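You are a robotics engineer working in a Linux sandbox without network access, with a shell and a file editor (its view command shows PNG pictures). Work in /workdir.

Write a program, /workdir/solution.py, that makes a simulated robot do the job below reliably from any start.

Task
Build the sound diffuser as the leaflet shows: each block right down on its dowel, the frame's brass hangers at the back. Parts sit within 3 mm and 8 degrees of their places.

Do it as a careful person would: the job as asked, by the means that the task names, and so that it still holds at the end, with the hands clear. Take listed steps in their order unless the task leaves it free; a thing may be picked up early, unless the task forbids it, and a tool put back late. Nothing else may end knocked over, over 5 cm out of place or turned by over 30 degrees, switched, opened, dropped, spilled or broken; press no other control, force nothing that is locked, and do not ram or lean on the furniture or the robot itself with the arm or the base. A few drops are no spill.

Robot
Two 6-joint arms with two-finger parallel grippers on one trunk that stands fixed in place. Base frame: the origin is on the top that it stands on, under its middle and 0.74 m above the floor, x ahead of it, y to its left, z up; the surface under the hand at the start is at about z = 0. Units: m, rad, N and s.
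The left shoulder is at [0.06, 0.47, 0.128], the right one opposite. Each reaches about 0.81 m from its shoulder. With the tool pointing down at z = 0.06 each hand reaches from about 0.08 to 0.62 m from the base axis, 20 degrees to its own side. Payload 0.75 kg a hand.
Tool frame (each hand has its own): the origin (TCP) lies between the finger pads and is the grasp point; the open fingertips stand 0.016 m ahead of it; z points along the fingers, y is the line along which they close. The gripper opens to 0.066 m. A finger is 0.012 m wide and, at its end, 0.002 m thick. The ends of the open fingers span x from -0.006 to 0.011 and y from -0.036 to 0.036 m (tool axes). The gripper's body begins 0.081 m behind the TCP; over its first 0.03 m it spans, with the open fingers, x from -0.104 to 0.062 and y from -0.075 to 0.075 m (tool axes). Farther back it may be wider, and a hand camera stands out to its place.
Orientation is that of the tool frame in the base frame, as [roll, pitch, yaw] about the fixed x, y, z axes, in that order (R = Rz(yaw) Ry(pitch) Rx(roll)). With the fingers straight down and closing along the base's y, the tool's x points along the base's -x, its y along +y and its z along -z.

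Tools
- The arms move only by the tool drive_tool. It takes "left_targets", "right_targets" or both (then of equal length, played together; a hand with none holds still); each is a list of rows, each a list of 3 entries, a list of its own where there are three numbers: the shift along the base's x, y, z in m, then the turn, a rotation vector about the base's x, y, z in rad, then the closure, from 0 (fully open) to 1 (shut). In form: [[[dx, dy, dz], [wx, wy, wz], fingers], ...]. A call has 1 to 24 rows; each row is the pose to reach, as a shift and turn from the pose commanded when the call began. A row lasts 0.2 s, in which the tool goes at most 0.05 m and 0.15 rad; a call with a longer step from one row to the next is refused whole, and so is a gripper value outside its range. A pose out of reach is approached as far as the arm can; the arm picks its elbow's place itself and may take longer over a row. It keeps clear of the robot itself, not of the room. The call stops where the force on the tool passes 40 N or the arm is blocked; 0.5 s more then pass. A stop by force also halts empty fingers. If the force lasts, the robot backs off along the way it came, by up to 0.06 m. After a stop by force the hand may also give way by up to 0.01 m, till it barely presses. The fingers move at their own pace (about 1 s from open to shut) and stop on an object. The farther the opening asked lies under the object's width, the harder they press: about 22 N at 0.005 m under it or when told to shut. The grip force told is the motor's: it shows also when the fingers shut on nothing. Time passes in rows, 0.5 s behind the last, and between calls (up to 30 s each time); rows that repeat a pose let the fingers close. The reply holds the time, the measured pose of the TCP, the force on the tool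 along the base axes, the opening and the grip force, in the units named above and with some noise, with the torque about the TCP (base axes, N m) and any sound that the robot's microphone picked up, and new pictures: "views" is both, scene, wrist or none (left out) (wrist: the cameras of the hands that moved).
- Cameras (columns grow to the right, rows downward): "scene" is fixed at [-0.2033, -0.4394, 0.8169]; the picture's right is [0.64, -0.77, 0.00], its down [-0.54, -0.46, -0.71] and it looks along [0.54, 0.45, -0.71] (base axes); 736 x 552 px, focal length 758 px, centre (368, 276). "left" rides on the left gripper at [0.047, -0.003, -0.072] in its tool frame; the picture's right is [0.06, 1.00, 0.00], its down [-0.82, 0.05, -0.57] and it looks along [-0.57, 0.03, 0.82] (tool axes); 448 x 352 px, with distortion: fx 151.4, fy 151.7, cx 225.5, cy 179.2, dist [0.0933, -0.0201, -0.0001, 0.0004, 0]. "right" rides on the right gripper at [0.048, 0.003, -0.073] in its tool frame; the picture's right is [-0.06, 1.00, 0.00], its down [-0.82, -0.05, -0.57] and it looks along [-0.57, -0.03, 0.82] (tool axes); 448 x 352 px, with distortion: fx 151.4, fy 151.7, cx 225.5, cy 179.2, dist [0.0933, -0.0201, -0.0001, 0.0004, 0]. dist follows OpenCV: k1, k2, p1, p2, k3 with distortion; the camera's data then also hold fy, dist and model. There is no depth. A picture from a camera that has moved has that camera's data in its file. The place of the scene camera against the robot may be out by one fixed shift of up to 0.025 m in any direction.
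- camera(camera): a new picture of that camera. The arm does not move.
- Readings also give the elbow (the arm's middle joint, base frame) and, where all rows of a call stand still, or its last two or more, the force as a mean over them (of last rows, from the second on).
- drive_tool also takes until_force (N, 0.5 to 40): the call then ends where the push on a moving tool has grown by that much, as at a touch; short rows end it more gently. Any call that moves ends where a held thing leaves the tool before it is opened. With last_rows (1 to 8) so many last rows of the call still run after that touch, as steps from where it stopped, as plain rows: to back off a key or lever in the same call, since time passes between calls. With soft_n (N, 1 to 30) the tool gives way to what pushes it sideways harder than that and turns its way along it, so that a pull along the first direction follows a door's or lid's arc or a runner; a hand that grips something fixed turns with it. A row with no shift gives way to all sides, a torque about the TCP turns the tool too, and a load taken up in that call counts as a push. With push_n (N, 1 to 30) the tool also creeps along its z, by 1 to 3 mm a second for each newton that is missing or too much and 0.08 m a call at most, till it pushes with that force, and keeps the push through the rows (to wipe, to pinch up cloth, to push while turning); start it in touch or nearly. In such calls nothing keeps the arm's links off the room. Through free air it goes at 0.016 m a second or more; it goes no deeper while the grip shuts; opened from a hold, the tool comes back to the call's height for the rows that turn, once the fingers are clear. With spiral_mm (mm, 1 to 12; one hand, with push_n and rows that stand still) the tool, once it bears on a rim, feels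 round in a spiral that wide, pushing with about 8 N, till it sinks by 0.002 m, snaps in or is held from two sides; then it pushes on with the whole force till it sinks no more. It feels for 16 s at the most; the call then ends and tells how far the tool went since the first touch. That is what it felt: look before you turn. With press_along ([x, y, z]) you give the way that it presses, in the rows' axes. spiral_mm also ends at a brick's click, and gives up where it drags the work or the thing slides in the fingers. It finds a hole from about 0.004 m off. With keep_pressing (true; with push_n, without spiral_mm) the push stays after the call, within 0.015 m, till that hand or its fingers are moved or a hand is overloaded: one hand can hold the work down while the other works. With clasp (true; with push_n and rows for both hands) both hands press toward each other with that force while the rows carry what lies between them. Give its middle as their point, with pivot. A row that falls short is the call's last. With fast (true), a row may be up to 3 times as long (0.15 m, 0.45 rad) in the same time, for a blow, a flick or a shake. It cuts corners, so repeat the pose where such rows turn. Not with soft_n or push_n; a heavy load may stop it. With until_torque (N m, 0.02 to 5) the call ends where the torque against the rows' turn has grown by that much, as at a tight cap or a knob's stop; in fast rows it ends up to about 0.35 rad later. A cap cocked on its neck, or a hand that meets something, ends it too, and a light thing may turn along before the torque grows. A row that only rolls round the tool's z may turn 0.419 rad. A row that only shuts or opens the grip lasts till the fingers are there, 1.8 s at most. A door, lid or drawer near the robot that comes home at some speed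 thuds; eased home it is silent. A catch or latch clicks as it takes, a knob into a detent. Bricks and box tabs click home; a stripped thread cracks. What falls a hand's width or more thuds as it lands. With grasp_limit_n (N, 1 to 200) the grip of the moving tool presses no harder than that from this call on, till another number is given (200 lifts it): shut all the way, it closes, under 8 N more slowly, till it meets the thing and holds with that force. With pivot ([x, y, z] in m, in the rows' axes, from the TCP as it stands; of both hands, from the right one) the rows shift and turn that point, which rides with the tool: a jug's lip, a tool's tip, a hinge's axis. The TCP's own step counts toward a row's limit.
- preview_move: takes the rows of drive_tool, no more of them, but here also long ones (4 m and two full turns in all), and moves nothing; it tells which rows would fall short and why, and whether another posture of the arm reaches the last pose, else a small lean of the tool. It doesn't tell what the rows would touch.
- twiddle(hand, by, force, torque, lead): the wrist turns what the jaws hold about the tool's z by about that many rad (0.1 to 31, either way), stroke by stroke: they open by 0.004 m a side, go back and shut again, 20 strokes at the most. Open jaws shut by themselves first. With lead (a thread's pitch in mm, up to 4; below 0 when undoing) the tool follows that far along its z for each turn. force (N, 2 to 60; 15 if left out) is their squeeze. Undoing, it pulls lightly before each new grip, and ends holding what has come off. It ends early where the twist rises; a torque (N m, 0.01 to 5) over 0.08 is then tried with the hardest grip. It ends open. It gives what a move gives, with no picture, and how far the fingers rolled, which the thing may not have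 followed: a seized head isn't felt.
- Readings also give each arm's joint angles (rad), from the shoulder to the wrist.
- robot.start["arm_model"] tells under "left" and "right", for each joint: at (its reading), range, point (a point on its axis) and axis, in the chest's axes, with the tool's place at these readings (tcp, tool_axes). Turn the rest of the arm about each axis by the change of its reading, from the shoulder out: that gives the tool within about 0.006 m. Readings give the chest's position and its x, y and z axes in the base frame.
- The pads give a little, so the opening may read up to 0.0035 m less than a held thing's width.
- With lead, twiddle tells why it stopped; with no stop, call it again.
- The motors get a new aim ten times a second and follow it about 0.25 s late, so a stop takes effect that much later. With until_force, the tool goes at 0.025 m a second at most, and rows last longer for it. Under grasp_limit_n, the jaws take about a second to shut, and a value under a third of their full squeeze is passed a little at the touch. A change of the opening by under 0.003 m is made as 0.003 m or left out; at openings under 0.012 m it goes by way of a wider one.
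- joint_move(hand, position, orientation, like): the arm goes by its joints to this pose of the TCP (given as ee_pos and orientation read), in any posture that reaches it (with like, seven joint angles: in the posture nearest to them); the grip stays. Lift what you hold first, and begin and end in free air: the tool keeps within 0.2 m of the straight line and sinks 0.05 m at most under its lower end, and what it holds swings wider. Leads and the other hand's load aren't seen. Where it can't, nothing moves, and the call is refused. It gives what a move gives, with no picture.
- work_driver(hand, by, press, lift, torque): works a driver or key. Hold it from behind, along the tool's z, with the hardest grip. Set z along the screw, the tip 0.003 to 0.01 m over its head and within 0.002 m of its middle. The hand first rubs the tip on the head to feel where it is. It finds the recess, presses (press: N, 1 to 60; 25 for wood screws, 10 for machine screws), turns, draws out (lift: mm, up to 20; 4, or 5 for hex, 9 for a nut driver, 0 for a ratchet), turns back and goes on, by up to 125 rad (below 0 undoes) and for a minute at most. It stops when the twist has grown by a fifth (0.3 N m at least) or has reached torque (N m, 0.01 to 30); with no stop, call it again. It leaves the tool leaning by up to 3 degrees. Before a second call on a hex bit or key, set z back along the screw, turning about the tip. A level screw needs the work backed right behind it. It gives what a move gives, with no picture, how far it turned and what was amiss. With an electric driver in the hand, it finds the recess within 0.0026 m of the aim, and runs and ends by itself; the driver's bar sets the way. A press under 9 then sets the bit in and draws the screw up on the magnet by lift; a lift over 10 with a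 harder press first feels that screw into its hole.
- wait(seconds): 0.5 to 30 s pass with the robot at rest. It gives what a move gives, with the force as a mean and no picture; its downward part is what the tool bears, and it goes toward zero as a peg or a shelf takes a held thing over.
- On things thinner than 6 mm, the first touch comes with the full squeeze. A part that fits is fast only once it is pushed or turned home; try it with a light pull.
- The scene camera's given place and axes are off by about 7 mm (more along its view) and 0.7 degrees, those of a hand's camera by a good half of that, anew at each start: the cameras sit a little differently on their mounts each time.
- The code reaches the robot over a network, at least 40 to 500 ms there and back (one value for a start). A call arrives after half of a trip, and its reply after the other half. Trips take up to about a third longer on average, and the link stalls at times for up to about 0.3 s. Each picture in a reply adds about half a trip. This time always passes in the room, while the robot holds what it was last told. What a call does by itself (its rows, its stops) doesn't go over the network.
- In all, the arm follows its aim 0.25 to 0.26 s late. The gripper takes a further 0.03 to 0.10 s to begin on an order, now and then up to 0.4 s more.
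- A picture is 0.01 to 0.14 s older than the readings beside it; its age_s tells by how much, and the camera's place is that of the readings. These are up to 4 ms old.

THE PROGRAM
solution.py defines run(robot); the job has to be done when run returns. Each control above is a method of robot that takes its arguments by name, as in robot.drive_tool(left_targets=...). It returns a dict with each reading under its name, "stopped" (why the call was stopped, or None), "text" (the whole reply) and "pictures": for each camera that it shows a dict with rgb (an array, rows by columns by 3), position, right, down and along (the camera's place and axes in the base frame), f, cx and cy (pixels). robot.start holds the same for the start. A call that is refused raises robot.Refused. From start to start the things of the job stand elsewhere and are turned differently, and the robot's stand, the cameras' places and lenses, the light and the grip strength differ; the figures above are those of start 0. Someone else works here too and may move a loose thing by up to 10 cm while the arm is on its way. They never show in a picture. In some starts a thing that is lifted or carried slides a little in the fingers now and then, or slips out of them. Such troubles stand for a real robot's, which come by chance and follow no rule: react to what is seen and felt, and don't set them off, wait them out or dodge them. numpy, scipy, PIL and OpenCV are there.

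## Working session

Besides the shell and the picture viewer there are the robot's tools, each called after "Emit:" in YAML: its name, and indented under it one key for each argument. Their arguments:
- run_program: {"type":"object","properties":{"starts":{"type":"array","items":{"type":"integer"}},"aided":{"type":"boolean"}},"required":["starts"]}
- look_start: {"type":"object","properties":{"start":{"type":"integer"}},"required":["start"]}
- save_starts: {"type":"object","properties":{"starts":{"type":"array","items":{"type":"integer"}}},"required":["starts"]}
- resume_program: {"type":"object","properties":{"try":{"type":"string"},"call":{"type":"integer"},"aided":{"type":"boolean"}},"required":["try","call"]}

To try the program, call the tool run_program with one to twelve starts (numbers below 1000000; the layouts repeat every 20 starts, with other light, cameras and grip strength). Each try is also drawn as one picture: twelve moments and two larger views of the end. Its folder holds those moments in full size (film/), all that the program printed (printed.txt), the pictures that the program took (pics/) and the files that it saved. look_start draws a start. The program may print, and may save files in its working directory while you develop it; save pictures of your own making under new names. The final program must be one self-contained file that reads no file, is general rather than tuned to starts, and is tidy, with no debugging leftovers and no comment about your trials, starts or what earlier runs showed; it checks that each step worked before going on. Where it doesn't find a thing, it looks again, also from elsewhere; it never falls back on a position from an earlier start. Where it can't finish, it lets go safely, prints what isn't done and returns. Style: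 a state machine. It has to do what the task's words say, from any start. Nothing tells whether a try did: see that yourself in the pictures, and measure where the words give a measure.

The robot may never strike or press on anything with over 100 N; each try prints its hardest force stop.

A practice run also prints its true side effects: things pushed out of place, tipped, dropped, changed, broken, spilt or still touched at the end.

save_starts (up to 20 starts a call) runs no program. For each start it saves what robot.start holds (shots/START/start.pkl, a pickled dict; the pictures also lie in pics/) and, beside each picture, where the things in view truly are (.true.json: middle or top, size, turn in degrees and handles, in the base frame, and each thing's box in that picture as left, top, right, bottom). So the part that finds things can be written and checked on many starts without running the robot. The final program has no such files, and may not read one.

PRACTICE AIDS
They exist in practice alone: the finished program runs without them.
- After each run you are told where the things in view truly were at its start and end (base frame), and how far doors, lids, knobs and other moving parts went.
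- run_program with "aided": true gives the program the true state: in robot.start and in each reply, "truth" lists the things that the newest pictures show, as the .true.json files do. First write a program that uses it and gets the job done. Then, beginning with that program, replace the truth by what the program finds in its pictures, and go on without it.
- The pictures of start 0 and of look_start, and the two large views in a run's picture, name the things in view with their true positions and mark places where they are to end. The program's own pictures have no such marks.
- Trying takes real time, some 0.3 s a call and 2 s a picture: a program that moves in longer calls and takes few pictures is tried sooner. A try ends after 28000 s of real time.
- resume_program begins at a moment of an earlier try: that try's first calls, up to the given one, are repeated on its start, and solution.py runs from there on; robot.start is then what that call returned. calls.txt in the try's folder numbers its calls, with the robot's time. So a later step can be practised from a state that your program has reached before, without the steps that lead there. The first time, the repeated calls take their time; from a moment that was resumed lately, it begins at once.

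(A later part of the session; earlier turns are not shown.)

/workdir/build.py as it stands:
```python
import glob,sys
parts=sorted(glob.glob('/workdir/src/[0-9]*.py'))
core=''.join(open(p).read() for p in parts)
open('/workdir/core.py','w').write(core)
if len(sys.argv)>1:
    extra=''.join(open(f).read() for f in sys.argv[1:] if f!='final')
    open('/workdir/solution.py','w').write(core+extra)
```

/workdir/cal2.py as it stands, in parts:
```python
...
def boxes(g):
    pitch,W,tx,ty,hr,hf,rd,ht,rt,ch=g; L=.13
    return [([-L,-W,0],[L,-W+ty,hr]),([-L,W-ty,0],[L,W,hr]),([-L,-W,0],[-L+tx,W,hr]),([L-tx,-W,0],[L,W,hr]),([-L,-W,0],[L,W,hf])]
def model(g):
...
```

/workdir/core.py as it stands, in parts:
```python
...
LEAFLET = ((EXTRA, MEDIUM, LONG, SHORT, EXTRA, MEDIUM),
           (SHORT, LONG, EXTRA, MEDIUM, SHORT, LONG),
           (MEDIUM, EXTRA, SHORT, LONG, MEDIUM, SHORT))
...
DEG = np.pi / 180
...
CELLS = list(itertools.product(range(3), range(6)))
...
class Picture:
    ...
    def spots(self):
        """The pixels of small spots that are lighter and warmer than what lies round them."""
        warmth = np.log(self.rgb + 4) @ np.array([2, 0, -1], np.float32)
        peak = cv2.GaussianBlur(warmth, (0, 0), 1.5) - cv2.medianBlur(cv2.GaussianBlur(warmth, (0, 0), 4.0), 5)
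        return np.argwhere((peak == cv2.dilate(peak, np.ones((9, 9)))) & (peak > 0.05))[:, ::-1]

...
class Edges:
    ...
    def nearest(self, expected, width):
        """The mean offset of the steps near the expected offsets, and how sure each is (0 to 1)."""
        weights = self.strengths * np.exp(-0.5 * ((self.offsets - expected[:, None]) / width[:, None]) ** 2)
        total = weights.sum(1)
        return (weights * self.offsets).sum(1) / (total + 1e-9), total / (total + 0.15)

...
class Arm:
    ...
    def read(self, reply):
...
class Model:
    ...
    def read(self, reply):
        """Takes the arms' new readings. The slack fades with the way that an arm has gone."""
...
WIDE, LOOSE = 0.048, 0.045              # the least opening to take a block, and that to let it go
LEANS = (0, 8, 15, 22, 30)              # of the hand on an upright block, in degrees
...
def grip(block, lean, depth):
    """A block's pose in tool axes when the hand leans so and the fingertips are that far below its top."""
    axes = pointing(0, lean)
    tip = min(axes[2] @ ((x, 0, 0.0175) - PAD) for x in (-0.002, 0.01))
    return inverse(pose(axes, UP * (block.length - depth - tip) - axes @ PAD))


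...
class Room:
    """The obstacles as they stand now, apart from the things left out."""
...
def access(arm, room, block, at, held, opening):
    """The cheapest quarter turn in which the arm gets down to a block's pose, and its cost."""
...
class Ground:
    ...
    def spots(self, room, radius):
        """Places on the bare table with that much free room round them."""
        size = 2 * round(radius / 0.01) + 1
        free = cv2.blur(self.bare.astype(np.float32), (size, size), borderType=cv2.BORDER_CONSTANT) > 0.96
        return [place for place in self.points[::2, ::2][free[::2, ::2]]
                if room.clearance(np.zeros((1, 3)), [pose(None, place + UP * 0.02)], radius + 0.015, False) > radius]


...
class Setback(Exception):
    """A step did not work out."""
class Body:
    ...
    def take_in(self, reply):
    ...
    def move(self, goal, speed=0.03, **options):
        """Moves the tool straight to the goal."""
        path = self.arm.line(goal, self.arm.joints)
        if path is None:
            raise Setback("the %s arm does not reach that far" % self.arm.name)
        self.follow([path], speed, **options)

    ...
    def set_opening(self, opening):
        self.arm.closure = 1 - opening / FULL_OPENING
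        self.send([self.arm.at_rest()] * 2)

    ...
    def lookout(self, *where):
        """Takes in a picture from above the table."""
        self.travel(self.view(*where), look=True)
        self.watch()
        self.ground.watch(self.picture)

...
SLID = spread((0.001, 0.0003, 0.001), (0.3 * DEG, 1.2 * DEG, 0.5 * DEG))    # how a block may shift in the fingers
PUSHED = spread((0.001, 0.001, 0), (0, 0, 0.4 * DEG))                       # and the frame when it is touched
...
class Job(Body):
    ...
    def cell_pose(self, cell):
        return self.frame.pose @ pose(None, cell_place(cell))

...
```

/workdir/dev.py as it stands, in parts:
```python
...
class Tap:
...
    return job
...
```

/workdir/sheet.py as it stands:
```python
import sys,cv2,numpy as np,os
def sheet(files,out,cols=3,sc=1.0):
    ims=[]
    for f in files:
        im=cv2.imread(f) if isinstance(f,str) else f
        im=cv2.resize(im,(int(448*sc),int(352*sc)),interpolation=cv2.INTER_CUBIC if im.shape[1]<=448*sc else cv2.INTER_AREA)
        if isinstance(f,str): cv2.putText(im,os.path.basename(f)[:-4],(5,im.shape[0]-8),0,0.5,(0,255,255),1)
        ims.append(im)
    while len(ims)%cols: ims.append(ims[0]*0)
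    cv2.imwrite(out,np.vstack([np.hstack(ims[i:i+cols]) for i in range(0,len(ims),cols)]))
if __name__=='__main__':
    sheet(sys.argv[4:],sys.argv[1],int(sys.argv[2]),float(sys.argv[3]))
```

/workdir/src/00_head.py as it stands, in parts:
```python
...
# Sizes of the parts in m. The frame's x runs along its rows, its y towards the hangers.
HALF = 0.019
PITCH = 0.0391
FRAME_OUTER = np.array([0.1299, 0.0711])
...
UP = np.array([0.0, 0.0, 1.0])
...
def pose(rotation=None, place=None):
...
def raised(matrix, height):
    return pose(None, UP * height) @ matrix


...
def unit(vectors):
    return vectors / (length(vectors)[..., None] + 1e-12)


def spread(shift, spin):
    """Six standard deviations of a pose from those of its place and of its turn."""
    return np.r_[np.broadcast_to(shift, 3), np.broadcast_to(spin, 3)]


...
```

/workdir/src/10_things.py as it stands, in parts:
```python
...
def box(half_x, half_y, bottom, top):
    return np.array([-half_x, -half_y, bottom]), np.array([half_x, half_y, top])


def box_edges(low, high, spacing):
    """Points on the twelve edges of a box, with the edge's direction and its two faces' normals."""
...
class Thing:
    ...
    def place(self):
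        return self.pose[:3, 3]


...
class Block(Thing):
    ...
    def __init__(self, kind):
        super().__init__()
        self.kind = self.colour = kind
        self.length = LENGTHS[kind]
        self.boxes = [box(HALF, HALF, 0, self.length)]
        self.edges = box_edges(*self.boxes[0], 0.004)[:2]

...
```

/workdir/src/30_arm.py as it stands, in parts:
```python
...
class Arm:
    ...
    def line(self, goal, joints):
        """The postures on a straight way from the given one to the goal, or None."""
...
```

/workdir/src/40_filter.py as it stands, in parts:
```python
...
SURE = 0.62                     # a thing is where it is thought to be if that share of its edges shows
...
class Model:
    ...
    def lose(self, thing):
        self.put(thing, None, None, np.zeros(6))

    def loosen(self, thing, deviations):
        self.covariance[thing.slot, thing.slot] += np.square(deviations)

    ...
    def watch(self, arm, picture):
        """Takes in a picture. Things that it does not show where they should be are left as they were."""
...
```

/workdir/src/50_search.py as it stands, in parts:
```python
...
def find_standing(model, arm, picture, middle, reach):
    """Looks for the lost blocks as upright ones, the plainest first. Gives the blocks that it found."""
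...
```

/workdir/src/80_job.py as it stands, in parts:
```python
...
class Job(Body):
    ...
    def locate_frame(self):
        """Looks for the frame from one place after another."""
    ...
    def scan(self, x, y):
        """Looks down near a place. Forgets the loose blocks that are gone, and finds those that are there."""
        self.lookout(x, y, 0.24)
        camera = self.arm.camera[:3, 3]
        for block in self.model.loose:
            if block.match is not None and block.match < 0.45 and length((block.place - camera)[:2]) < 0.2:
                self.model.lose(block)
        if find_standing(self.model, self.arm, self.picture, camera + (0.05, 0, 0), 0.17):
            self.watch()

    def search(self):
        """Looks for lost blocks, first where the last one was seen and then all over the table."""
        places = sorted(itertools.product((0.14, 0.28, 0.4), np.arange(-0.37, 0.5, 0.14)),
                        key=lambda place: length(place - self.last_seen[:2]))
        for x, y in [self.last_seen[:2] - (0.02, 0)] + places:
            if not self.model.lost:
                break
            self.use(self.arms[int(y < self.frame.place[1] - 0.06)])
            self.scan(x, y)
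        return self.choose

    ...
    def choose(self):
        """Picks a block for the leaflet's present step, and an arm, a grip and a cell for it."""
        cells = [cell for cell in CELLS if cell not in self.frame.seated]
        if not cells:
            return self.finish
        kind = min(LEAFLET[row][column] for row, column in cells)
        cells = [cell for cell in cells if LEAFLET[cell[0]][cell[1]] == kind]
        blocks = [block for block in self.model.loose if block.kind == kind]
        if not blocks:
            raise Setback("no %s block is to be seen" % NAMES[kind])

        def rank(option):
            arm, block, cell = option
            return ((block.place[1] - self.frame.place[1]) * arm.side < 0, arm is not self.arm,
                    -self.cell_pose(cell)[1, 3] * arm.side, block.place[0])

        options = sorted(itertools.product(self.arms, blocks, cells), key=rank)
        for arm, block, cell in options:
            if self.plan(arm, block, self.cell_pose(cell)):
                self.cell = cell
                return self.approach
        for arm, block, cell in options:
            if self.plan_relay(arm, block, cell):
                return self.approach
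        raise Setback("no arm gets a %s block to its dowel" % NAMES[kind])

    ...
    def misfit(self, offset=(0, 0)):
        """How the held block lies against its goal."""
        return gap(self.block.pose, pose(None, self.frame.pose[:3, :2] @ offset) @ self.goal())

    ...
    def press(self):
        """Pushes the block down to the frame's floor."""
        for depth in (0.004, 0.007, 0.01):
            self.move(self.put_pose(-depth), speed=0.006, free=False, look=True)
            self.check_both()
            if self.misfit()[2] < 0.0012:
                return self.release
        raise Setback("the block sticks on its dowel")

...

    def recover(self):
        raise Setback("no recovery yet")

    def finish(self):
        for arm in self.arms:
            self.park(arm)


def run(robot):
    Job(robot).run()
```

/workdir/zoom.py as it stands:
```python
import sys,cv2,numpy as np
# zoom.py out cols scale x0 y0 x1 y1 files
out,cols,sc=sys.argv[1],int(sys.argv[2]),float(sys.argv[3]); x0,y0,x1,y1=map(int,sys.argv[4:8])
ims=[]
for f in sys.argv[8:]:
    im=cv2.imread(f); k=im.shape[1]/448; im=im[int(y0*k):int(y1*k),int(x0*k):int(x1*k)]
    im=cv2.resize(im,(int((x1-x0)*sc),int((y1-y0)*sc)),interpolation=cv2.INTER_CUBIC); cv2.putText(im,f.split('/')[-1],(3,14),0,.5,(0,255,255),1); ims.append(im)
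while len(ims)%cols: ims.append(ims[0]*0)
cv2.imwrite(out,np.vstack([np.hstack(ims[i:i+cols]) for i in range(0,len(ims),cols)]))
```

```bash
        if s.save and name in ('choose', 'recover', 'search', 'bring'): pickle.dump((name, dump_state(s)), open('ck_%03d_%s.pkl' % (s.n(), name), 'wb'))
        if name == 'choose' and len(s.frame.seated) >= s.limit: return s.finish
        try:
            nxt = getattr(Job, name)(s)
        except Setback as e:
            note('   SETBACK', name, e); raise
        if name == 'choose' and nxt.__name__ == 'approach':
            note('   plan', s.arm.name, NAMES[s.block.kind], (s.block.place * 1e3).round(), '->', s.cell or (s.spot[:3, 3] * 1e3).round(), 'lean %.0f' % ((np.pi - tilt_of(s.held)) / DEG), 'tip %.1f' % (1e3 * (s.block.length - carry(inverse(s.held), np.array([.01, 0, .0175]))[2])))
        elif name in ('survey', 'search'):
            note('   lost', len(s.model.lost), 'frame', s.frame.place * 1e3, yaw_of(s.frame.pose) / DEG, 'fixtures', [f.place * 1e3 for f in s.model.fixtures[3:]])
        elif name in ('grasp', 'press', 'release'): s.truth()
        if name == 'press':
            note('   HOME', s.arm.name[0], s.block.kind, s.cell, 'tool-axes', (s.arm.pose[:3, :3].T @ gap(s.block.pose, s.goal())[:3] * 1e3).round(1), mm(gap(s.block.pose, s.goal())))
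        if name == 'release' and s.cell:
            g = gap(s.block.pose, s.cell_pose(s.cell)); g[3:] = np.r_[np.cross(UP, s.block.pose[:3, 2])[:2], wrapped(yaw_of(s.block.pose) - yaw_of(s.frame.pose), np.pi / 2)]
            note('   SEATED', s.cell, mm(g))
        return nxt
    state.__name__ = name
    setattr(Dev, name, state)
for name in 'survey search choose approach grasp bring insert press set_down release recover inspect turn_frame finish'.split():
    if hasattr(Job, name): traced(name)
T0 = time.time()
RESUME = None
LIMIT = 99
def resume(tap, path):
    name, data = pickle.load(open(path, 'rb'))
    job = Dev.__new__(Dev); job.robot = tap; job.picture = None; load_state(job, data)
    tap.base = int(os.path.basename(path).split('_')[1])
    job.survey = getattr(job, name)
    return job
def run(robot):
    tap = Tap(robot); job = resume(tap, RESUME) if RESUME else Dev(tap); job.limit = LIMIT
    try:
        job.run()
    except Exception:
        note(traceback.format_exc()); print(traceback.format_exc()[-600:])
    finally:
        pickle.dump([tap.start] + tap.calls, open('calls.pkl', 'wb'))
        print('seated', len(job.frame.seated), 'calls', len(tap.calls))
E
python3 - <<'E'
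s=open('/workdir/dev.py').read()
a=s.index("class Loader"); b=s.index("def dump_state")
open('/workdir/dev.py','w').write(s[:a]+s[b:])
E
cat > rp.py <<'E'
# offline replay: rp.py RUN [checkpoint]  (logs and overlays go to v/)
import sys,pickle,os,glob
os.chdir('/workdir/v')
exec(open('/workdir/core.py').read()+open('/workdir/dev.py').read())
d='/workdir/runs/'+sys.argv[1]
calls=pickle.load(open(d+'/calls.pkl','rb'))
if len(sys.argv)>2:
    n=int(sys.argv[2].split('_')[1]); first=int(sorted(glob.glob(d+'/ck_*'))[0].split('ck_')[1].split('_')[0]) if 'arm_model' not in calls[0] else 0
    k=n-first; last=int(sys.argv[3])-first if len(sys.argv)>3 else 10**6
    tap=Tap(None,[calls[k][2] if k else calls[0]]+calls[k+1:last+1]); job=resume(tap,d+'/'+sys.argv[2]+'.pkl')
else:
    tap=Tap(None,calls); job=Dev(tap)
try: job.run()
except AttributeError as e: print('end',e) if 'NoneType' in str(e) and 'drive_tool' in str(e) else traceback.print_exc()
E
echo "LIMIT=99" > cfg.py; python3 build.py dev.py cfg.py; python3 -m pyflakes core.py 2>&1 | head; python3 rp.py 009_start0 2>&1 | tail -8; head -40 v/log.txt | cut -c1-170
```

```text
runs/009_start0/log.txt:== survey call 0 t 0 real 0 cpu 0
runs/009_start0/log.txt:== choose call 10 t 39 real 62 cpu 12
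runs/009_start0/log.txt:== pick call 10 t 39 real 63 cpu 12
runs/009_start0/log.txt:== seat call 15 t 48 real 79 cpu 13
runs/009_start0/log.txt:== finish call 98 t 200 real 413 cpu 21
runs/009_start1/log.txt:== survey call 0 t 0 real 0 cpu 0
runs/009_start1/log.txt:== choose call 11 t 40 real 64 cpu 12
runs/009_start1/log.txt:== pick call 11 t 40 real 64 cpu 12
runs/009_start1/log.txt:== seat call 16 t 50 real 82 cpu 13
runs/009_start1/log.txt:== finish call 98 t 202 real 415 cpu 21
python3.13: No module named pyflakes
Setback: the block is not in the fingers as it was
Setback: no recovery yet
Setback: no recovery yet
Setback: no recovery yet
Setback: no recovery yet
Setback: no recovery yet
Setback: no recovery yet
Setback: no recovery yet
== survey call 0 t 0 real 0 cpu 1
   1 t4 l at [280  77 259] err [-9.6 -12.9 9.2|0.7 1.2 0.1] F [-3.4  6.1 -3.7] op 65.9
   1 WATCH cam [0.0 -0.2 -0.0|0.0 -0.0 0.0] fr [ 0.3 -0.2] 86 F86 g98 
   2 t7 l at [317  60 219] err [2.8 1.1 -0.9|0.3 -0.0 0.1] F [-4.1  5.2 -2.9] op 65.9
   2 WATCH cam [0.0 -1.0 -0.3|-0.2 -0.1 0.4] fr [ 1.3 -1.4] 85 F84 g97 
   3 t10 l at [262  80 194] err [-2.5 1.5 -6.5|0.6 0.6 -1.3] F [ 2.2 -6.2 -0.1] op 65.9
   3 WATCH cam [0.1 -0.8 0.4|0.1 -0.2 -0.3] fr [ 0.9 -0.4] 93 F93 g98 
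   4 t13 l at [285 112 200] err [1.1 2.8 0.1|1.1 -0.1 0.6] F [ 2.9 -4.2  0.7] op 65.9
   4 WATCH cam [-0.5 -0.6 -0.1|0.2 0.5 0.5] fr [-0.3  0.9] 85 F84 g94 
   5 t16 l at [314 310 242] err [0.2 1.0 1.6|-0.3 -0.3 0.2] F [ 3.1 -1.1  1.1] op 65.9
   5 WATCH cam [-0.6 -0.2 1.1|0.1 -0.2 -0.1] fr [0.1 0.4] 92 F92 g99 
   5 WATCH cam [-0.1 0.0 -0.0|-0.0 -0.0 -0.0] fr [0.  0.1] 92 F91 x100 m98 l98 s100 m93 s100 l88 m86 g99 
   6 t21 l at [364 369 240] err [0.1 0.2 0.2|-0.1 0.2 0.0] F [-4.   0.9 -2.6] op 65.9
   6 WATCH cam [0.6 1.3 1.5|0.0 -0.2 0.2] fr [2.  0.6] 92 F92 x99 m98 l94 s89 m88 s98 l96 m96 g100 
   6 WATCH cam [0.3 0.9 0.3|0.0 -0.0 0.2] fr [1.5 0.7] 94 F94 x99 m98 l94 s89 x92 m88 s98 l100 m96 s69 g100 
   7 t28 r at [283 -27 216] err [19.0 10.5 -34.0|-1.5 0.4 0.3] F [-3.5 -6.2 -1.5] op 65.9
   7 WATCH cam [-0.5 0.1 0.2|-0.1 0.0 -0.2] fr [-0.4 -0.3] 90 F90 l97 s89 m92 g94 
   8 t32 r at [291   7 194] err [6.7 2.4 -5.4|-0.4 0.0 -0.3] F [1.9 5.1 1. ] op 65.9
   8 WATCH cam [-0.8 -5.0 -2.3|0.6 0.2 -0.2] fr [-0.8 -0.4] 83 F83 x82 l98 s96 x59 m85 l93 m67 g94 
   9 t36 r at [ 317 -191  244] err [3.0 2.7 3.3|0.3 -0.3 0.4] F [4.4 4.  2.2] op 65.9
   9 WATCH cam [0.5 1.0 2.6|-0.0 -0.3 0.4] fr [2.8 0.6] 88 F87 g93 
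   9 WATCH cam [-0.0 0.2 0.1|-0.0 -0.0 0.0] fr [0.2 0. ] 88 F88 x80 l87 m100 s100 l98 m92 s100 g93 
   10 t39 r at [ 364 -250  240] err [-0.8 5.2 0.5|-0.1 -0.2 0.1] F [3.7 2.5 1.9] op 65.9
   10 WATCH cam [1.9 -0.6 1.3|0.1 0.0 -0.0] fr [1.7 0.7] 86 F85 x88 l96 m100 s93 l100 m72 s99 g100 
   10 WATCH cam [0.2 -0.0 0.2|-0.0 -0.0 -0.0] fr [0.3 0.1] 87 F86 x87 l96 m100 x93 s93 l96 m72 s100 g100 
   lost 0 frame [287.9   56.35   0.01] -91.44388074151475 fixtures [array([572.25,  72.35, -22.5 ])]
== search call 10 t 39 real 13 cpu 18
   lost 0 frame [287.9   56.35   0.01] -91.44388074151475 fixtures [array([572.25,  72.35, -22.5 ])]
== choose call 10 t 39 real 13 cpu 18
   plan right short [ 260. -148.    5.] -> (2, 5) lean 15 tip 16.0
== approach call 10 t 39 real 13 cpu 18
   11 t43 r at [ 257 -151   92] err [-3.9 -2.3 -1.2|0.2 -0.0 0.2] F [0.4 1.5 1.4] op 56.2
   11 WATCH cam [-1.3 -2.4 -0.4|-0.2 0.5 0.2] fr [-0.5 -0.3] 88 F87 x99 l93 m94 s90 l74 m93 *s100 g94 
== grasp call 11 t 43 real 13 cpu 19
   12 t44 r at [ 262 -152   65] err [1.7 -3.4 -3.4|-0.5 0.1 -0.2] F [0.5 0.3 2.4] op 56.2
   13 t46 r at [ 259 -148   35] err [-0.6 0.3 -3.7|0.2 -0.0 -0.4] F [0.2 0.  2.5] op 56.2
   13 WATCH cam [-0.9 -0.9 -0.3|0.0 -0.0 0.1] fr [0.  0.1] 0 F72 l93 m98 s80 l91 *s100 g84 
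   14 t47 r at [ 259 -149   34] err [-1.5 0.0 -3.9|0.3 -0.2 -0.3] F [-0.5 -0.3  0.3] op 37.4
   16 t52 r at [288  -4  80] err [27.7 142.9 -14.3|0.6 -1.5 89.2] F [-2.2 -4.7 -0.2] op 37.4
   16 WATCH cam [1.6 -1.1 0.1|-0.1 0.0 -0.0] fr [ 0. -0.] 79 F78 x52 m96 l95 s99 x67 m85 s100 l97 *s16 held [0.0 0.0 0.0|0.0 0.0 0.0]
```

Emit:
run_program:
  starts: [0]
  aided: true

```text
start 0: the program ran to its end; ended at 149 s after 64 calls; force stops 0; side effects: none; picture: runs/010_start0/film.png
truly, at the start (base frame, m): diffuser frame middle [0.303, 0.054, 0.016], turned -92.0 degrees; extra long block middle [0.388, 0.423, 0.057], turned -83.0 degrees; extra long block middle [0.399, -0.151, 0.057], turned -95.0 degrees; extra long block middle [0.395, 0.354, 0.057], turned -81.0 degrees; long block middle [0.402, -0.22, 0.044], turned -95.0 degrees; long block middle [0.401, 0.283, 0.044], turned -89.0 degrees; extra long block middle [0.401, -0.288, 0.057], turned -92.0 degrees; medium block middle [0.318, 0.414, 0.032], turned -87.0 degrees; long block middle [0.331, -0.15, 0.044], turned -93.0 degrees; long block middle [0.324, 0.343, 0.044], turned -90.0 degrees; medium block middle [0.329, -0.222, 0.032], turned -95.0 degrees; medium block middle [0.333, 0.274, 0.032], turned -80.0 degrees; medium block middle [0.33, -0.29, 0.032], turned -87.0 degrees; medium block middle [0.246, 0.405, 0.032], turned -88.0 degrees; short block middle [0.261, -0.15, 0.019], turned -91.0 degrees; short block middle [0.253, 0.337, 0.019], turned -80.0 degrees
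truly, at the end (base frame, m): diffuser frame middle [0.303, 0.054, 0.016], turned -92.0 degrees; extra long block middle [0.388, 0.423, 0.057], turned -83.0 degrees; extra long block middle [0.399, -0.151, 0.057], turned -95.0 degrees; extra long block middle [0.395, 0.354, 0.057], turned -81.0 degrees; long block middle [0.402, -0.22, 0.044], turned -95.0 degrees; long block middle [0.401, 0.283, 0.044], turned -89.0 degrees; extra long block middle [0.401, -0.288, 0.057], turned -92.0 degrees; medium block middle [0.318, 0.414, 0.032], turned -87.0 degrees; long block middle [0.331, -0.15, 0.044], turned -93.0 degrees; long block middle [0.324, 0.343, 0.044], turned -90.0 degrees; medium block middle [0.329, -0.222, 0.032], turned -95.0 degrees; medium block middle [0.333, 0.274, 0.032], turned -80.0 degrees; medium block middle [0.33, -0.29, 0.032], turned -87.0 degrees; medium block middle [0.246, 0.405, 0.032], turned -88.0 degrees; short block middle [0.248, -0.042, 0.03], turned -1.0 degrees; short block middle [0.293, 0.153, 0.03], turned 178.0 degrees
Setback: no arm gets a short block to its dowel
Setback: no recovery yet
Setback: no recovery yet
Setback: no recovery yet
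Setback: no recovery yet
Setback: no recovery yet
Setback: no recovery yet
Setback: no recovery yet
seated 4 calls 64
```

```bash
cd /workdir; grep "plan\|HOME\|SEATED\|SETB\|== choose" runs/010_start0/log.txt | cut -c1-150; sed -n '/== choose call 10/,/== choose call 2/p' runs/010_start0/log.txt | cut -c1-160; cat > ld.py <<'E'
import sys,pickle,os,glob
os.chdir('/workdir/v')
exec(open('/workdir/core.py').read()+open('/workdir/dev.py').read())
def load(run,ck):
    class R: start={'time_s':0}
    j=resume(Tap(R),'/workdir/runs/%s/%s.pkl'%(run,ck)); j.save=False; return j
E
cat > t5.py <<'E'
exec(open('/workdir/ld.py').read())
j=load('010_start0',sorted(os.path.basename(f)[:-4] for f in glob.glob('/workdir/runs/010_start0/ck*choose*'))[-1])
print([(b.kind,(b.place*1e3).round()) for b in j.model.loose if b.kind==0], j.frame.seated.keys())
b=[b for b in j.model.loose if b.kind==0][0]; room=Room(j.model,b)
cell=[c for c in CELLS if LEAFLET[c[0]][c[1]]==0 and c not in j.frame.seated][0]
for arm in j.arms:
    for lean in LEANS:
        h=grip(b,lean*DEG,.016); print(arm.name,lean,access(arm,room,b,b.pose,h,WIDE),access(arm,room,b,j.cell_pose(cell),h,LOOSE))
print(np.array(j.ground.spots(room,.04))[:,:2])
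cv2.imwrite('a.png',cv2.resize(j.ground.bare[::-1,::-1]*255,None,fx=6,fy=6,interpolation=0))
E
python3 t5.py
```

```text
== choose call 10 t 39 real 56 cpu 12
   plan right short [ 260. -148.    5.] -> (2, 5) lean 15 tip 16.0
   HOME r 0 (2, 5) tool-axes [-0.7 -0.1 -0.1] [0.1 0.7 0.3|-1.1 -0.4 0.0]
   SEATED (2, 5) [-0.1 0.5 0.2|0.5 -0.0 0.3]
== choose call 21 t 61 real 92 cpu 14
   plan right short [ 259. -219.    5.] -> (1, 4) lean 8 tip 19.5
   HOME r 0 (1, 4) tool-axes [-0.7 -0.1  0.4] [0.1 0.7 -0.3|1.1 -0.4 0.6]
   SEATED (1, 4) [-0.3 0.4 -0.2|0.3 0.2 0.7]
== choose call 36 t 90 real 141 cpu 16
   plan left short [248. 339.   3.] -> (1, 0) lean 15 tip 16.0
   HOME l 0 (1, 0) tool-axes [-0.8  0.2  1.1] [0.1 -1.1 -0.8|-0.3 -0.3 -0.7]
   SEATED (1, 0) [0.1 -0.9 -1.1|-0.5 -0.4 -0.7]
== choose call 50 t 118 real 181 cpu 18
   plan left short [258. 270.   3.] -> (2, 2) lean 15 tip 19.5
   HOME l 0 (2, 2) tool-axes [-0.8 -0.4  0.6] [0.9 -0.4 -0.3|-0.1 0.1 -0.7]
   SEATED (2, 2) [0.9 -0.1 -0.7|-0.0 -1.0 -0.5]
== choose call 63 t 142 real 219 cpu 20
   SETBACK choose no arm gets a short block to its dowel
   SETBACK recover no recovery yet
   SETBACK recover no recovery yet
   SETBACK recover no recovery yet
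   SETBACK recover no recovery yet
   SETBACK recover no recovery yet
   SETBACK recover no recovery yet
   SETBACK recover no recovery yet
== choose call 10 t 39 real 56 cpu 12
   plan right short [ 260. -148.    5.] -> (2, 5) lean 15 tip 16.0
== approach call 10 t 39 real 56 cpu 12
   11 t43 r at [ 257 -150   95] err [-4.9 -2.2 1.9|0.1 0.3 0.0] F [1.1 1.3 2.3] op 56.9
   11 WATCH cam [-1.3 -2.3 -0.2|-0.2 0.4 0.1] fr [-0.6 -0.3] 91 F90 x99 l96 m94 s91 l77 m95 *s100 g92 
== grasp call 11 t 43 real 60 cpu 13
   12 t44 r at [ 263 -151   68] err [2.4 -2.3 -0.1|-0.0 -0.0 0.1] F [-0.1  0.7  2.5] op 56.9
   13 t46 r at [ 260 -148   39] err [-0.6 0.2 0.3|0.0 0.0 -0.1] F [0.3 1.  1.7] op 56.9
   13 WATCH cam [-1.0 -1.2 0.0|0.0 0.0 0.1] fr [-0.1  0. ] 0 F78 x91 l95 m99 s84 l87 *s100 g88 
   15 t49 r at [ 259 -149   67] err [0.3 0.2 -0.8|0.2 -0.0 -0.2] F [ 0.5 -0.4 -4.1] op 37.4
   15 WATCH cam [0.2 0.2 0.4|-0.1 0.1 -0.0] fr [-0.  0.] 80 F79 x96 l98 s95 l82 m100 *s100 held [0.9 -0.2 -0.0|0.0 1.0 0.2]
   truth [0.26, -0.15, 0.048] yaw -92.0 tilt 0 est-true [ 1.9 -0.8  0.9] frame [0.303, 0.054, 0.016] -92.0
== bring call 15 t 49 real 69 cpu 13
   16 t53 r at [249 -41  86] err [2.2 -1.1 -1.6|0.1 -0.2 -0.1] F [-2.7 -3.8 -0.1] op 37.4
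   16 WATCH cam [1.2 -1.1 0.5|-0.1 0.1 0.1] fr [0.2 0. ] 89 F88 x60 m98 l98 s100 x83 m84 s99 l95 *s90 held [-0.1 0.1 0.4|-0.1 0.2 0.3]
== insert call 16 t 53 real 76 cpu 13
   17 t55 r at [246 -41  71] err [-0.2 0.3 0.9|0.2 0.1 -0.2] F [0.9 1.  1.6] op 37.4
   17 WATCH cam [0.2 -0.3 0.2|-0.0 0.1 -0.1] fr [-0.1 -0.1] 89 F88 x52 m93 l100 s96 x81 m85 s88 l92 *s90 held [-0.1 0.0 0.1|0.1 0.1 0.2]
      misfit [-0.1 0.4 21.9|0.1 0.1 -0.4] aim [[0. 0.]]
   18 t57 r at [246 -41  59] err [-0.2 0.4 0.4|0.0 -0.0 -0.1] F [0.4 1.5 1.2] op 37.4 C
      misfit [-0.2 0.5 10.4|0.0 -0.0 -0.1] aim []
== press call 18 t 57 real 83 cpu 13
   19 t58 r at [246 -40  49] err [-0.0 1.3 4.3|0.2 -0.1 0.3] F [-1.9 -5.5 11.9] op 37.4 C
   19 WATCH cam [-0.2 -0.6 -0.3|0.1 -0.1 -0.0] fr [-0.  -0.3] 87 F87 x53 m94 l100 s100 x74 m82 s89 l87 *s88 held [0.4 -0.2 -0.3|0.2 1.3 0.1]
      misfit [0.1 0.7 0.3|-1.1 -0.4 0.0] aim []
   truth [0.248, -0.041, 0.03] yaw -1.0 tilt 0 est-true [ 0.8 -0.6  0.2] frame [0.303, 0.054, 0.016] -92.0
   HOME r 0 (2, 5) tool-axes [-0.7 -0.1 -0.1] [0.1 0.7 0.3|-1.1 -0.4 0.0]
== release call 19 t 58 real 87 cpu 14
   21 t61 r at [247 -41  87] err [0.2 0.4 -3.4|-0.6 0.2 0.3] F [-0.3 -0.5 -3.2] op 45.4
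   21 WATCH cam [0.5 -0.5 0.4|-0.1 0.1 -0.0] fr [ 0.1 -0.5] 91 F89 m96 l95 s95 x66 m91 s99 l92 *S97 g96 x41 
   truth [0.248, -0.042, 0.03] yaw -1.0 tilt 0 est-true [ 0.8 -0.3  0.2] frame [0.303, 0.054, 0.016] -92.0
   SEATED (2, 5) [-0.1 0.5 0.2|0.5 -0.0 0.3]
== choose call 21 t 61 real 92 cpu 14
[(0, array([449., 406.,   1.]))] dict_keys([(2, 5), (1, 4), (1, 0), (2, 2)])
left 0 (None, inf) (1, np.float64(0.6572128717451302))
left 8 (None, inf) (1, np.float64(0.680624649374248))
left 15 (None, inf) (1, np.float64(1.124735983400977))
left 22 (None, inf) (1, np.float64(1.5910206735168393))
left 30 (None, inf) (0, np.float64(1.8385072897652908))
right 0 (None, inf) (None, inf)
right 8 (None, inf) (1, np.float64(2.5722772810516297))
right 15 (None, inf) (2, np.float64(2.0138685325433565))
right 22 (None, inf) (2, np.float64(1.5831540392944303))
right 30 (None, inf) (None, inf)
[[ 0.09 -0.06]
 [ 0.09  0.06]
 [ 0.09  0.08]
 [ 0.09  0.1 ]
 [ 0.09  0.12]
 [ 0.09  0.14]
 [ 0.09  0.16]
 [ 0.09  0.18]
 [ 0.09  0.2 ]
 [ 0.11 -0.06]
 [ 0.11 -0.04]
 [ 0.11 -0.02]
 [ 0.11  0.  ]
 [ 0.11  0.02]
 [ 0.11  0.04]
 [ 0.11  0.06]
 [ 0.11  0.08]
 [ 0.11  0.1 ]
 [ 0.11  0.12]
 [ 0.11  0.14]
 [ 0.11  0.16]
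 [ 0.11  0.18]
 [ 0.11  0.2 ]
 [ 0.13 -0.04]
 [ 0.13 -0.02]
 [ 0.13  0.  ]
 [ 0.13  0.02]
 [ 0.13  0.04]
 [ 0.13  0.06]
 [ 0.13  0.08]
 [ 0.13  0.1 ]
 [ 0.13  0.12]
 [ 0.13  0.14]
 [ 0.13  0.16]
 [ 0.13  0.18]
 [ 0.15 -0.04]
 [ 0.15 -0.02]
 [ 0.15  0.  ]
 [ 0.15  0.02]
 [ 0.15  0.04]
 [ 0.15  0.06]
 [ 0.15  0.08]
 [ 0.15  0.1 ]
 [ 0.15  0.12]
 [ 0.15  0.14]
 [ 0.15  0.16]
 [ 0.17  0.14]
 [ 0.17  0.16]
 [ 0.23  0.56]
 [ 0.25 -0.46]
 [ 0.25 -0.44]
 [ 0.25 -0.42]
 [ 0.25 -0.4 ]
 [ 0.25 -0.38]
 [ 0.25  0.5 ]
 [ 0.25  0.52]
 [ 0.25  0.54]
 [ 0.25  0.56]
 [ 0.27 -0.48]
 [ 0.27 -0.46]
 [ 0.27 -0.44]
 [ 0.27 -0.42]
 [ 0.27 -0.4 ]
 [ 0.27 -0.38]
 [ 0.27  0.5 ]
 [ 0.27  0.52]
 [ 0.27  0.54]
 [ 0.27  0.56]
 [ 0.29 -0.52]
 [ 0.29 -0.5 ]
 [ 0.29 -0.48]
 [ 0.29 -0.46]
 [ 0.29 -0.44]
 [ 0.29 -0.42]
 [ 0.29 -0.4 ]
 [ 0.29 -0.38]
 [ 0.29  0.52]
 [ 0.29  0.54]
 [ 0.29  0.56]
 [ 0.31 -0.52]
 [ 0.31 -0.5 ]
 [ 0.31 -0.48]
 [ 0.31 -0.46]
 [ 0.31 -0.44]
 [ 0.31 -0.42]
 [ 0.31 -0.4 ]
 [ 0.31 -0.38]
 [ 0.31  0.52]
 [ 0.31  0.54]
 [ 0.31  0.56]
 [ 0.33 -0.52]
 [ 0.33 -0.5 ]
 [ 0.33 -0.48]
 [ 0.33 -0.46]
 [ 0.33 -0.44]
 [ 0.33 -0.42]
 [ 0.33 -0.4 ]
 [ 0.33 -0.38]
 [ 0.33  0.52]
 [ 0.33  0.54]
 [ 0.33  0.56]
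 [ 0.35 -0.52]
 [ 0.35 -0.5 ]
 [ 0.35 -0.48]
 [ 0.35 -0.46]
 [ 0.35 -0.44]
 [ 0.35 -0.42]
 [ 0.35 -0.4 ]
 [ 0.35 -0.38]
 [ 0.35  0.52]
 [ 0.35  0.54]
 [ 0.35  0.56]
 [ 0.37 -0.5 ]
 [ 0.37 -0.48]
 [ 0.37 -0.46]
 [ 0.37 -0.44]
 [ 0.37 -0.42]
 [ 0.37 -0.4 ]
 [ 0.37 -0.38]
 [ 0.37  0.52]
 [ 0.37  0.54]
 [ 0.37  0.56]
 [ 0.39 -0.5 ]
 [ 0.39 -0.48]
 [ 0.39 -0.46]
 [ 0.39 -0.44]
 [ 0.39 -0.42]
 [ 0.39 -0.4 ]
 [ 0.39 -0.38]
 [ 0.39  0.52]
 [ 0.39  0.54]
 [ 0.39  0.56]
 [ 0.41 -0.5 ]
 [ 0.41 -0.48]
 [ 0.41 -0.46]
 [ 0.41 -0.44]
 [ 0.41 -0.42]
 [ 0.41 -0.4 ]
 [ 0.41 -0.38]
 [ 0.41  0.02]
 [ 0.41  0.04]
 [ 0.41  0.06]
 [ 0.41  0.08]
 [ 0.41  0.1 ]
 [ 0.41  0.12]
 [ 0.41  0.14]
 [ 0.41  0.16]
 [ 0.41  0.18]
 [ 0.41  0.2 ]
 [ 0.41  0.54]
 [ 0.41  0.56]
 [ 0.43 -0.48]
 [ 0.43 -0.02]
 [ 0.43  0.  ]
 [ 0.43  0.02]
 [ 0.43  0.04]
 [ 0.43  0.06]
 [ 0.43  0.08]
 [ 0.43  0.1 ]
 [ 0.43  0.12]
 [ 0.43  0.14]
 [ 0.43  0.16]
 [ 0.43  0.18]
 [ 0.43  0.2 ]
 [ 0.45 -0.02]
 [ 0.45  0.  ]
 [ 0.45  0.02]
 [ 0.45  0.04]
 [ 0.45  0.06]
 [ 0.45  0.08]
 [ 0.45  0.1 ]
 [ 0.45  0.12]
 [ 0.45  0.14]
 [ 0.45  0.16]
 [ 0.45  0.18]
 [ 0.45  0.2 ]
 [ 0.47 -0.02]
 [ 0.47  0.  ]
 [ 0.47  0.02]
 [ 0.47  0.04]
 [ 0.47  0.06]
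 [ 0.47  0.08]
 [ 0.47  0.1 ]
 [ 0.47  0.12]
 [ 0.47  0.14]
 [ 0.47  0.16]
 [ 0.47  0.18]
 [ 0.47  0.2 ]
 [ 0.49  0.1 ]
 [ 0.49  0.12]
 [ 0.49  0.4 ]
 [ 0.49  0.42]
 [ 0.51 -0.26]
 [ 0.51 -0.24]
 [ 0.51  0.4 ]
 [ 0.51  0.42]
 [ 0.53 -0.32]
 [ 0.53 -0.3 ]
 [ 0.53 -0.28]
 [ 0.53 -0.26]
 [ 0.53  0.4 ]
 [ 0.53  0.42]
 [ 0.55 -0.32]
 [ 0.55 -0.3 ]
 [ 0.55 -0.28]
 [ 0.55 -0.26]
 [ 0.55  0.4 ]
 [ 0.55  0.42]
 [ 0.55  0.44]]
```

```bash
cd /workdir; cat > t6.py <<'E'
exec(open('/workdir/ld.py').read())
import re
run=sys.argv[1]
calls=pickle.load(open('/workdir/runs/%s/calls.pkl'%run,'rb'))
log=open('/workdir/runs/%s/log.txt'%run).read()
br=[int(x) for x in re.findall(r'== bring call (\d+)',log)]; rel=[int(x) for x in re.findall(r'== release call (\d+)',log)]
for eps,ez in ((0,0),(.0002,.0002),(.0004,.0004),(.0004,0),(.0006,.0006)):
    out=[];ms=[]
    for a,b in zip(br,rel):
        j=load(run,'ck_%03d_bring'%a)
        if not j.cell: continue
        for bl in j.model.blocks: bl.boxes=[box(HALF-eps,HALF-eps,ez,bl.length-ez)]; bl.edges=box_edges(*bl.boxes[0],.004)[:2]
        j.model.loosen(j.block,spread(.002,1*DEG))
        for k in range(a+1,b+1):
            j.take_in(calls[k][2])
            if calls[k][2].get('pictures'):
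                j.model.loosen(j.block,SLID); j.model.loosen(j.frame,PUSHED); f=j.model.watch(j.arm,j.picture)
                e=[e for e in f if e.thing is j.block][0]; o,s=e.nearest(np.zeros(len(e.rows)),np.full(len(e.rows),.7)); ms.append(np.sqrt((s*o*o).sum()/s.sum()))
        d=j.block.place-j.cell_pose(j.cell)[:3,3]; x=unit(j.arm.pose[:3,0]*(1,1,0))
        out.append([d@x,d@np.cross(x,UP),d[2]])
    print(eps,ez,(np.array(out)*1e3).round(1).T.tolist(),np.mean(ms).round(3))
E
python3 t6.py 010_start0; python3 zoom.py v/a.jpg 2 6 150 90 300 220 runs/010_start0/pics/*right.png 2>/dev/null; ls runs/010_start0/pics | head -30 | tr '\n' ' '
```

```text
0 0 [[-0.7, -0.7, -1.1, -0.9], [-0.1, -0.1, 0.2, -0.3], [0.3, -0.2, -0.8, -0.3]] 0.27
0.0002 0.0002 [[0.2, 0.1, -0.4, -0.3], [0.0, 0.2, 0.2, -0.4], [1.1, 0.7, -0.0, 0.6]] 0.262
0.0004 0.0004 [[1.0, 0.8, 0.3, 0.4], [0.1, 0.3, 0.1, -0.5], [2.0, 1.6, 0.9, 1.4]] 0.266
0.0004 0 [[0.9, 0.4, 0.2, 0.5], [0.0, 0.2, 0.2, -0.5], [1.6, 1.1, 0.5, 1.1]] 0.268
0.0006 0.0006 [[1.7, 1.5, 1.1, 1.2], [0.1, 0.5, 0.1, -0.6], [2.9, 2.6, 1.8, 2.3]] 0.27
000_left.json 000_left.png 000_right.json 000_right.png 000_scene.json 000_scene.png 001_left.json 001_left.png 002_left.json 002_left.png 004_left.json 004_left.png 005_left.json 005_left.png 007_left.json 007_left.png 008_left.json 008_left.png 010_right.json 010_right.png 012_right.json 012_right.png 013_right.json 013_right.png 015_right.json 015_right.png 016_right.json 016_right.png 019_right.json 019_right.png 
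```

```bash
cd /workdir; python3 - <<'E'
p='src/00_head.py'; s=open(p).read()
s=s.replace("HALF = 0.019\n","HALF, BEVEL = 0.019, 0.00015\n"); open(p,'w').write(s)
p='src/10_things.py'; s=open(p).read()
s=s.replace("[box(HALF, HALF, 0, self.length)]","[box(HALF - BEVEL, HALF - BEVEL, BEVEL, self.length - BEVEL)]"); open(p,'w').write(s)
p='src/80_job.py'; s=open(p).read()
old=s[s.index("        if find_standing(self.model"):s.index("    def search")]
new='''        found = find_standing(self.model, self.arm, self.picture, camera + (0.05, 0, 0), 0.17)
        if found:
            self.watch()
        for block in [block for block in found if (block.match or 0) < 0.85]:
            self.lookout(*block.place[:2], 0.18)
            if (block.match or 0) < SURE:
                self.model.lose(block)

'''
s=s.replace(old,new)
s=s.replace("if self.misfit()[2] < 0.0012:","if self.misfit()[2] < 0.0016:")
s=s.replace('''        raise Setback("no arm gets a %s''','''        for block in blocks:
            self.model.lose(block)
        raise Setback("no arm gets a %s''')
old=s[s.index("    def recover"):s.index("    def finish")]
new='''    def recover(self):
        """Gets the hand clear and finds out how things stand."""
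        arm, model = self.arm, self.model
        if self.load and abs(arm.opening - 2 * HALF) > 0.008:
            self.last_seen = self.load.place
            model.lose(self.load)
        if not self.load:
            self.set_opening(max(LOOSE, arm.opening))
        for rise in np.arange(0.17 - arm.pose[2, 3], 0.005, -0.02):
            if arm.line(raised(arm.pose, rise), arm.joints) is not None:
                self.move(raised(arm.pose, rise), free=False)
                break
        if not all(each.registered for each in self.arms):
            return self.survey
        self.locate_frame()
        return self.bring if self.load else self.search

'''
s=s.replace(old,new)
open(p,'w').write(s)
E
echo "RESUME='/workdir/runs/010_start0/ck_063_choose.pkl'" > cfg.py; python3 build.py dev.py cfg.py; tail -3 runs/010_start0/calls.txt | cut -c1-200
```

```text
62 140.4 s drive_tool
63 142.1 s drive_tool
64 149.2 s drive_tool
```

Emit:
resume_program:
  try: "010_start0"
  call: 63
  aided: true

```text
start 0: the program ran to its end; ended at 142 s after 0 calls; force stops 0; side effects: none; picture: runs/011_start0/film.png
truly, at the start (base frame, m): diffuser frame middle [0.303, 0.054, 0.016], turned -92.0 degrees; extra long block middle [0.388, 0.423, 0.057], turned -83.0 degrees; extra long block middle [0.399, -0.151, 0.057], turned -95.0 degrees; extra long block middle [0.395, 0.354, 0.057], turned -81.0 degrees; long block middle [0.402, -0.22, 0.044], turned -95.0 degrees; long block middle [0.401, 0.283, 0.044], turned -89.0 degrees; extra long block middle [0.401, -0.288, 0.057], turned -92.0 degrees; medium block middle [0.318, 0.414, 0.032], turned -87.0 degrees; long block middle [0.331, -0.15, 0.044], turned -93.0 degrees; long block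 middle [0.324, 0.343, 0.044], turned -90.0 degrees; medium block middle [0.329, -0.222, 0.032], turned -95.0 degrees; medium block middle [0.333, 0.274, 0.032], turned -80.0 degrees; medium block middle [0.33, -0.29, 0.032], turned -87.0 degrees; medium block middle [0.246, 0.405, 0.032], turned -88.0 degrees; short block middle [0.261, -0.15, 0.019], turned -91.0 degrees; short block middle [0.253, 0.337, 0.019], turned -80.0 degrees
truly, at the end (base frame, m): diffuser frame middle [0.303, 0.054, 0.016], turned -92.0 degrees; extra long block middle [0.388, 0.423, 0.057], turned -83.0 degrees; extra long block middle [0.399, -0.151, 0.057], turned -95.0 degrees; extra long block middle [0.395, 0.354, 0.057], turned -81.0 degrees; long block middle [0.402, -0.22, 0.044], turned -95.0 degrees; long block middle [0.401, 0.283, 0.044], turned -89.0 degrees; extra long block middle [0.401, -0.288, 0.057], turned -92.0 degrees; medium block middle [0.318, 0.414, 0.032], turned -87.0 degrees; long block middle [0.331, -0.15, 0.044], turned -93.0 degrees; long block middle [0.324, 0.343, 0.044], turned -90.0 degrees; medium block middle [0.329, -0.222, 0.032], turned -95.0 degrees; medium block middle [0.333, 0.274, 0.032], turned -80.0 degrees; medium block middle [0.33, -0.29, 0.032], turned -87.0 degrees; medium block middle [0.246, 0.405, 0.032], turned -88.0 degrees; short block middle [0.248, -0.042, 0.03], turned -1.0 degrees; short block middle [0.293, 0.153, 0.03], turned 178.0 degrees
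aceback (most recent call last):
  File "solution.py", line 1798, in run
    job.run()
    ~~~~~~~^^
  File "solution.py", line 1408, in run
    state = state()
  File "solution.py", line 1765, in state
    if s.save and name in ('choose', 'recover', 'search', 'bring'): pickle.dump((name, dump_state(s)), open('ck_%03d_%s.pkl' % (s.n(), name), 'wb'))
                                                                    ~~~~~~~~~~~^^^^^^^^^^^^^^^^^^^^^^^^^^^^^^^^^^^^^^^^^^^^^^^^^^^^^^^^^^^^^^^^^^^^^
_pickle.PicklingError: Can't pickle <class '<run_path>.Dev'>: import of module '<run_path>' failed

seated 4 calls 0
```

```bash
cd /workdir; python3 - <<'E'
s=open('dev.py').read()
s=s.replace("    job.survey = getattr(job, name)\n","    def once():\n        del job.survey\n        return getattr(job, name)\n    job.survey = once\n")
open('dev.py','w').write(s)
E
python3 build.py dev.py cfg.py; wc -l core.py
```

```text
1678 core.py
```

Emit:
resume_program:
  try: "010_start0"
  call: 63
  aided: true

```text
start 0: the program ran to its end; ended at 935 s after 182 calls; force stops 0; side effects: none; picture: runs/012_start0/film.png
truly, at the start (base frame, m): diffuser frame middle [0.303, 0.054, 0.016], turned -92.0 degrees; extra long block middle [0.388, 0.423, 0.057], turned -83.0 degrees; extra long block middle [0.399, -0.151, 0.057], turned -95.0 degrees; extra long block middle [0.395, 0.354, 0.057], turned -81.0 degrees; long block middle [0.402, -0.22, 0.044], turned -95.0 degrees; long block middle [0.401, 0.283, 0.044], turned -89.0 degrees; extra long block middle [0.401, -0.288, 0.057], turned -92.0 degrees; medium block middle [0.318, 0.414, 0.032], turned -87.0 degrees; long block middle [0.331, -0.15, 0.044], turned -93.0 degrees; long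 block middle [0.324, 0.343, 0.044], turned -90.0 degrees; medium block middle [0.329, -0.222, 0.032], turned -95.0 degrees; medium block middle [0.333, 0.274, 0.032], turned -80.0 degrees; medium block middle [0.33, -0.29, 0.032], turned -87.0 degrees; medium block middle [0.246, 0.405, 0.032], turned -88.0 degrees; short block middle [0.261, -0.15, 0.019], turned -91.0 degrees; short block middle [0.253, 0.337, 0.019], turned -80.0 degrees
truly, at the end (base frame, m): diffuser frame middle [0.303, 0.054, 0.016], turned -92.0 degrees; extra long block middle [0.388, 0.423, 0.057], turned -83.0 degrees; extra long block middle [0.399, -0.151, 0.057], turned -95.0 degrees; extra long block middle [0.395, 0.354, 0.057], turned -81.0 degrees; long block middle [0.402, -0.22, 0.044], turned -95.0 degrees; long block middle [0.401, 0.283, 0.044], turned -89.0 degrees; extra long block middle [0.401, -0.288, 0.057], turned -92.0 degrees; medium block middle [0.318, 0.414, 0.032], turned -87.0 degrees; long block middle [0.331, -0.15, 0.044], turned -93.0 degrees; long block middle [0.324, 0.343, 0.044], turned -90.0 degrees; medium block middle [0.329, -0.222, 0.032], turned -95.0 degrees; medium block middle [0.333, 0.274, 0.032], turned -80.0 degrees; medium block middle [0.33, -0.29, 0.032], turned -87.0 degrees; medium block middle [0.246, 0.405, 0.032], turned -88.0 degrees; short block middle [0.248, -0.042, 0.03], turned -1.0 degrees; short block middle [0.293, 0.153, 0.03], turned 178.0 degrees
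Setback: no arm gets a short block to its dowel
Setback: no short block is to be seen
Setback: no short block is to be seen
Setback: no short block is to be seen
Setback: no short block is to be seen
Setback: no short block is to be seen
Setback: no short block is to be seen
Setback: no short block is to be seen
seated 4 calls 182
```

```bash
cd /workdir; grep -v "WATCH" runs/012_start0/log.txt | head -40 | cut -c1-100 | awk '{print $1,$2,$3,$4,$5,$6,$7,$8}' | tr '\n' ';'; python3 sheet.py v/a.jpg 3 1.3 runs/012_start0/o_0{74,75,76,77,78,79,80,81,82}.jpg
```

```text
== choose call 63 t 142 real 1;SETBACK choose no arm gets a short block;== recover call 63 t 142 real 5;65 t148 l at [251 74 170] err;66 t150 l at [302 76 250] err;== search call 66 t 150 real 14;67 t154 l at [238 271 242] err;68 t158 l at [280 328 240] err;69 t162 l at [280 192 237] err;70 t168 l at [141 332 242] err;71 t171 l at [140 191 237] err;72 t177 l at [399 327 240] err;73 t181 l at [400 188 240] err;74 t187 l at [280 471 238] err;75 t193 l at [281 49 238] err;76 t199 l at [139 471 236] err;77 t204 l at [400 468 239] err;78 t210 l at [142 50 242] err;79 t215 l at [363 92 238] err;80 t220 l at [270 422 250] err;81 t224 r at [279 -88 230] err;82 t228 r at [141 -90 242] err;83 t233 r at [ 383 -110 239];84 t238 r at [ 280 -232 239];85 t243 r at [ 140 -232 240];86 t248 r at [ 401 -232 236];87 t252 r at [ 280 -370 242];88 t256 r at [ 139 -371 242];89 t261 r at [ 401 -370 232];lost 1 frame [287.96 56.78 -0.2 ] -91.3642746868254;== choose call 89 t 261 real 163;SETBACK choose no short block is to be;== recover call 89 t 261 real 163;91 t267 r at [266 -36 249] err;== search call 91 t 267 real 170;92 t272 r at [ 267 -422 251];93 t274 l at [235 270 240] err;94 t278 l at [280 330 240] err;95 t282 l at [282 190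 240] err;96 t286 l at [140 333 240] err;[ WARN:0@0.035] global loadsave.cpp:275 findDecoder imread_('runs/012_start0/o_080.jpg'): can't open/read file: check file path/integrity
Traceback (most recent call last):
  File "/workdir/sheet.py", line 12, in <module>
    sheet(sys.argv[4:],sys.argv[1],int(sys.argv[2]),float(sys.argv[3]))
    ~~~~~^^^^^^^^^^^^^^^^^^^^^^^^^^^^^^^^^^^^^^^^^^^^^^^^^^^^^^^^^^^^^^
  File "/workdir/sheet.py", line 6, in sheet
    im=cv2.resize(im,(int(448*sc),int(352*sc)),interpolation=cv2.INTER_CUBIC if im.shape[1]<=448*sc else cv2.INTER_AREA)
                                                                                ^^^^^^^^
AttributeError: 'NoneType' object has no attribute 'shape'
```

View /workdir/v/a.jpg

```text
read_image /workdir/v/a.jpg failed: ret.returncode=1, ret.stderr=b'convert: the picture is 1800x7800 pixels; each side may be at most 4096\n'
```

```bash
cd /workdir; python3 sheet.py v/a.jpg 3 1.3 runs/012_start0/o_0{81,84,85,86,87,88}.jpg
```

```text
(no output)
```

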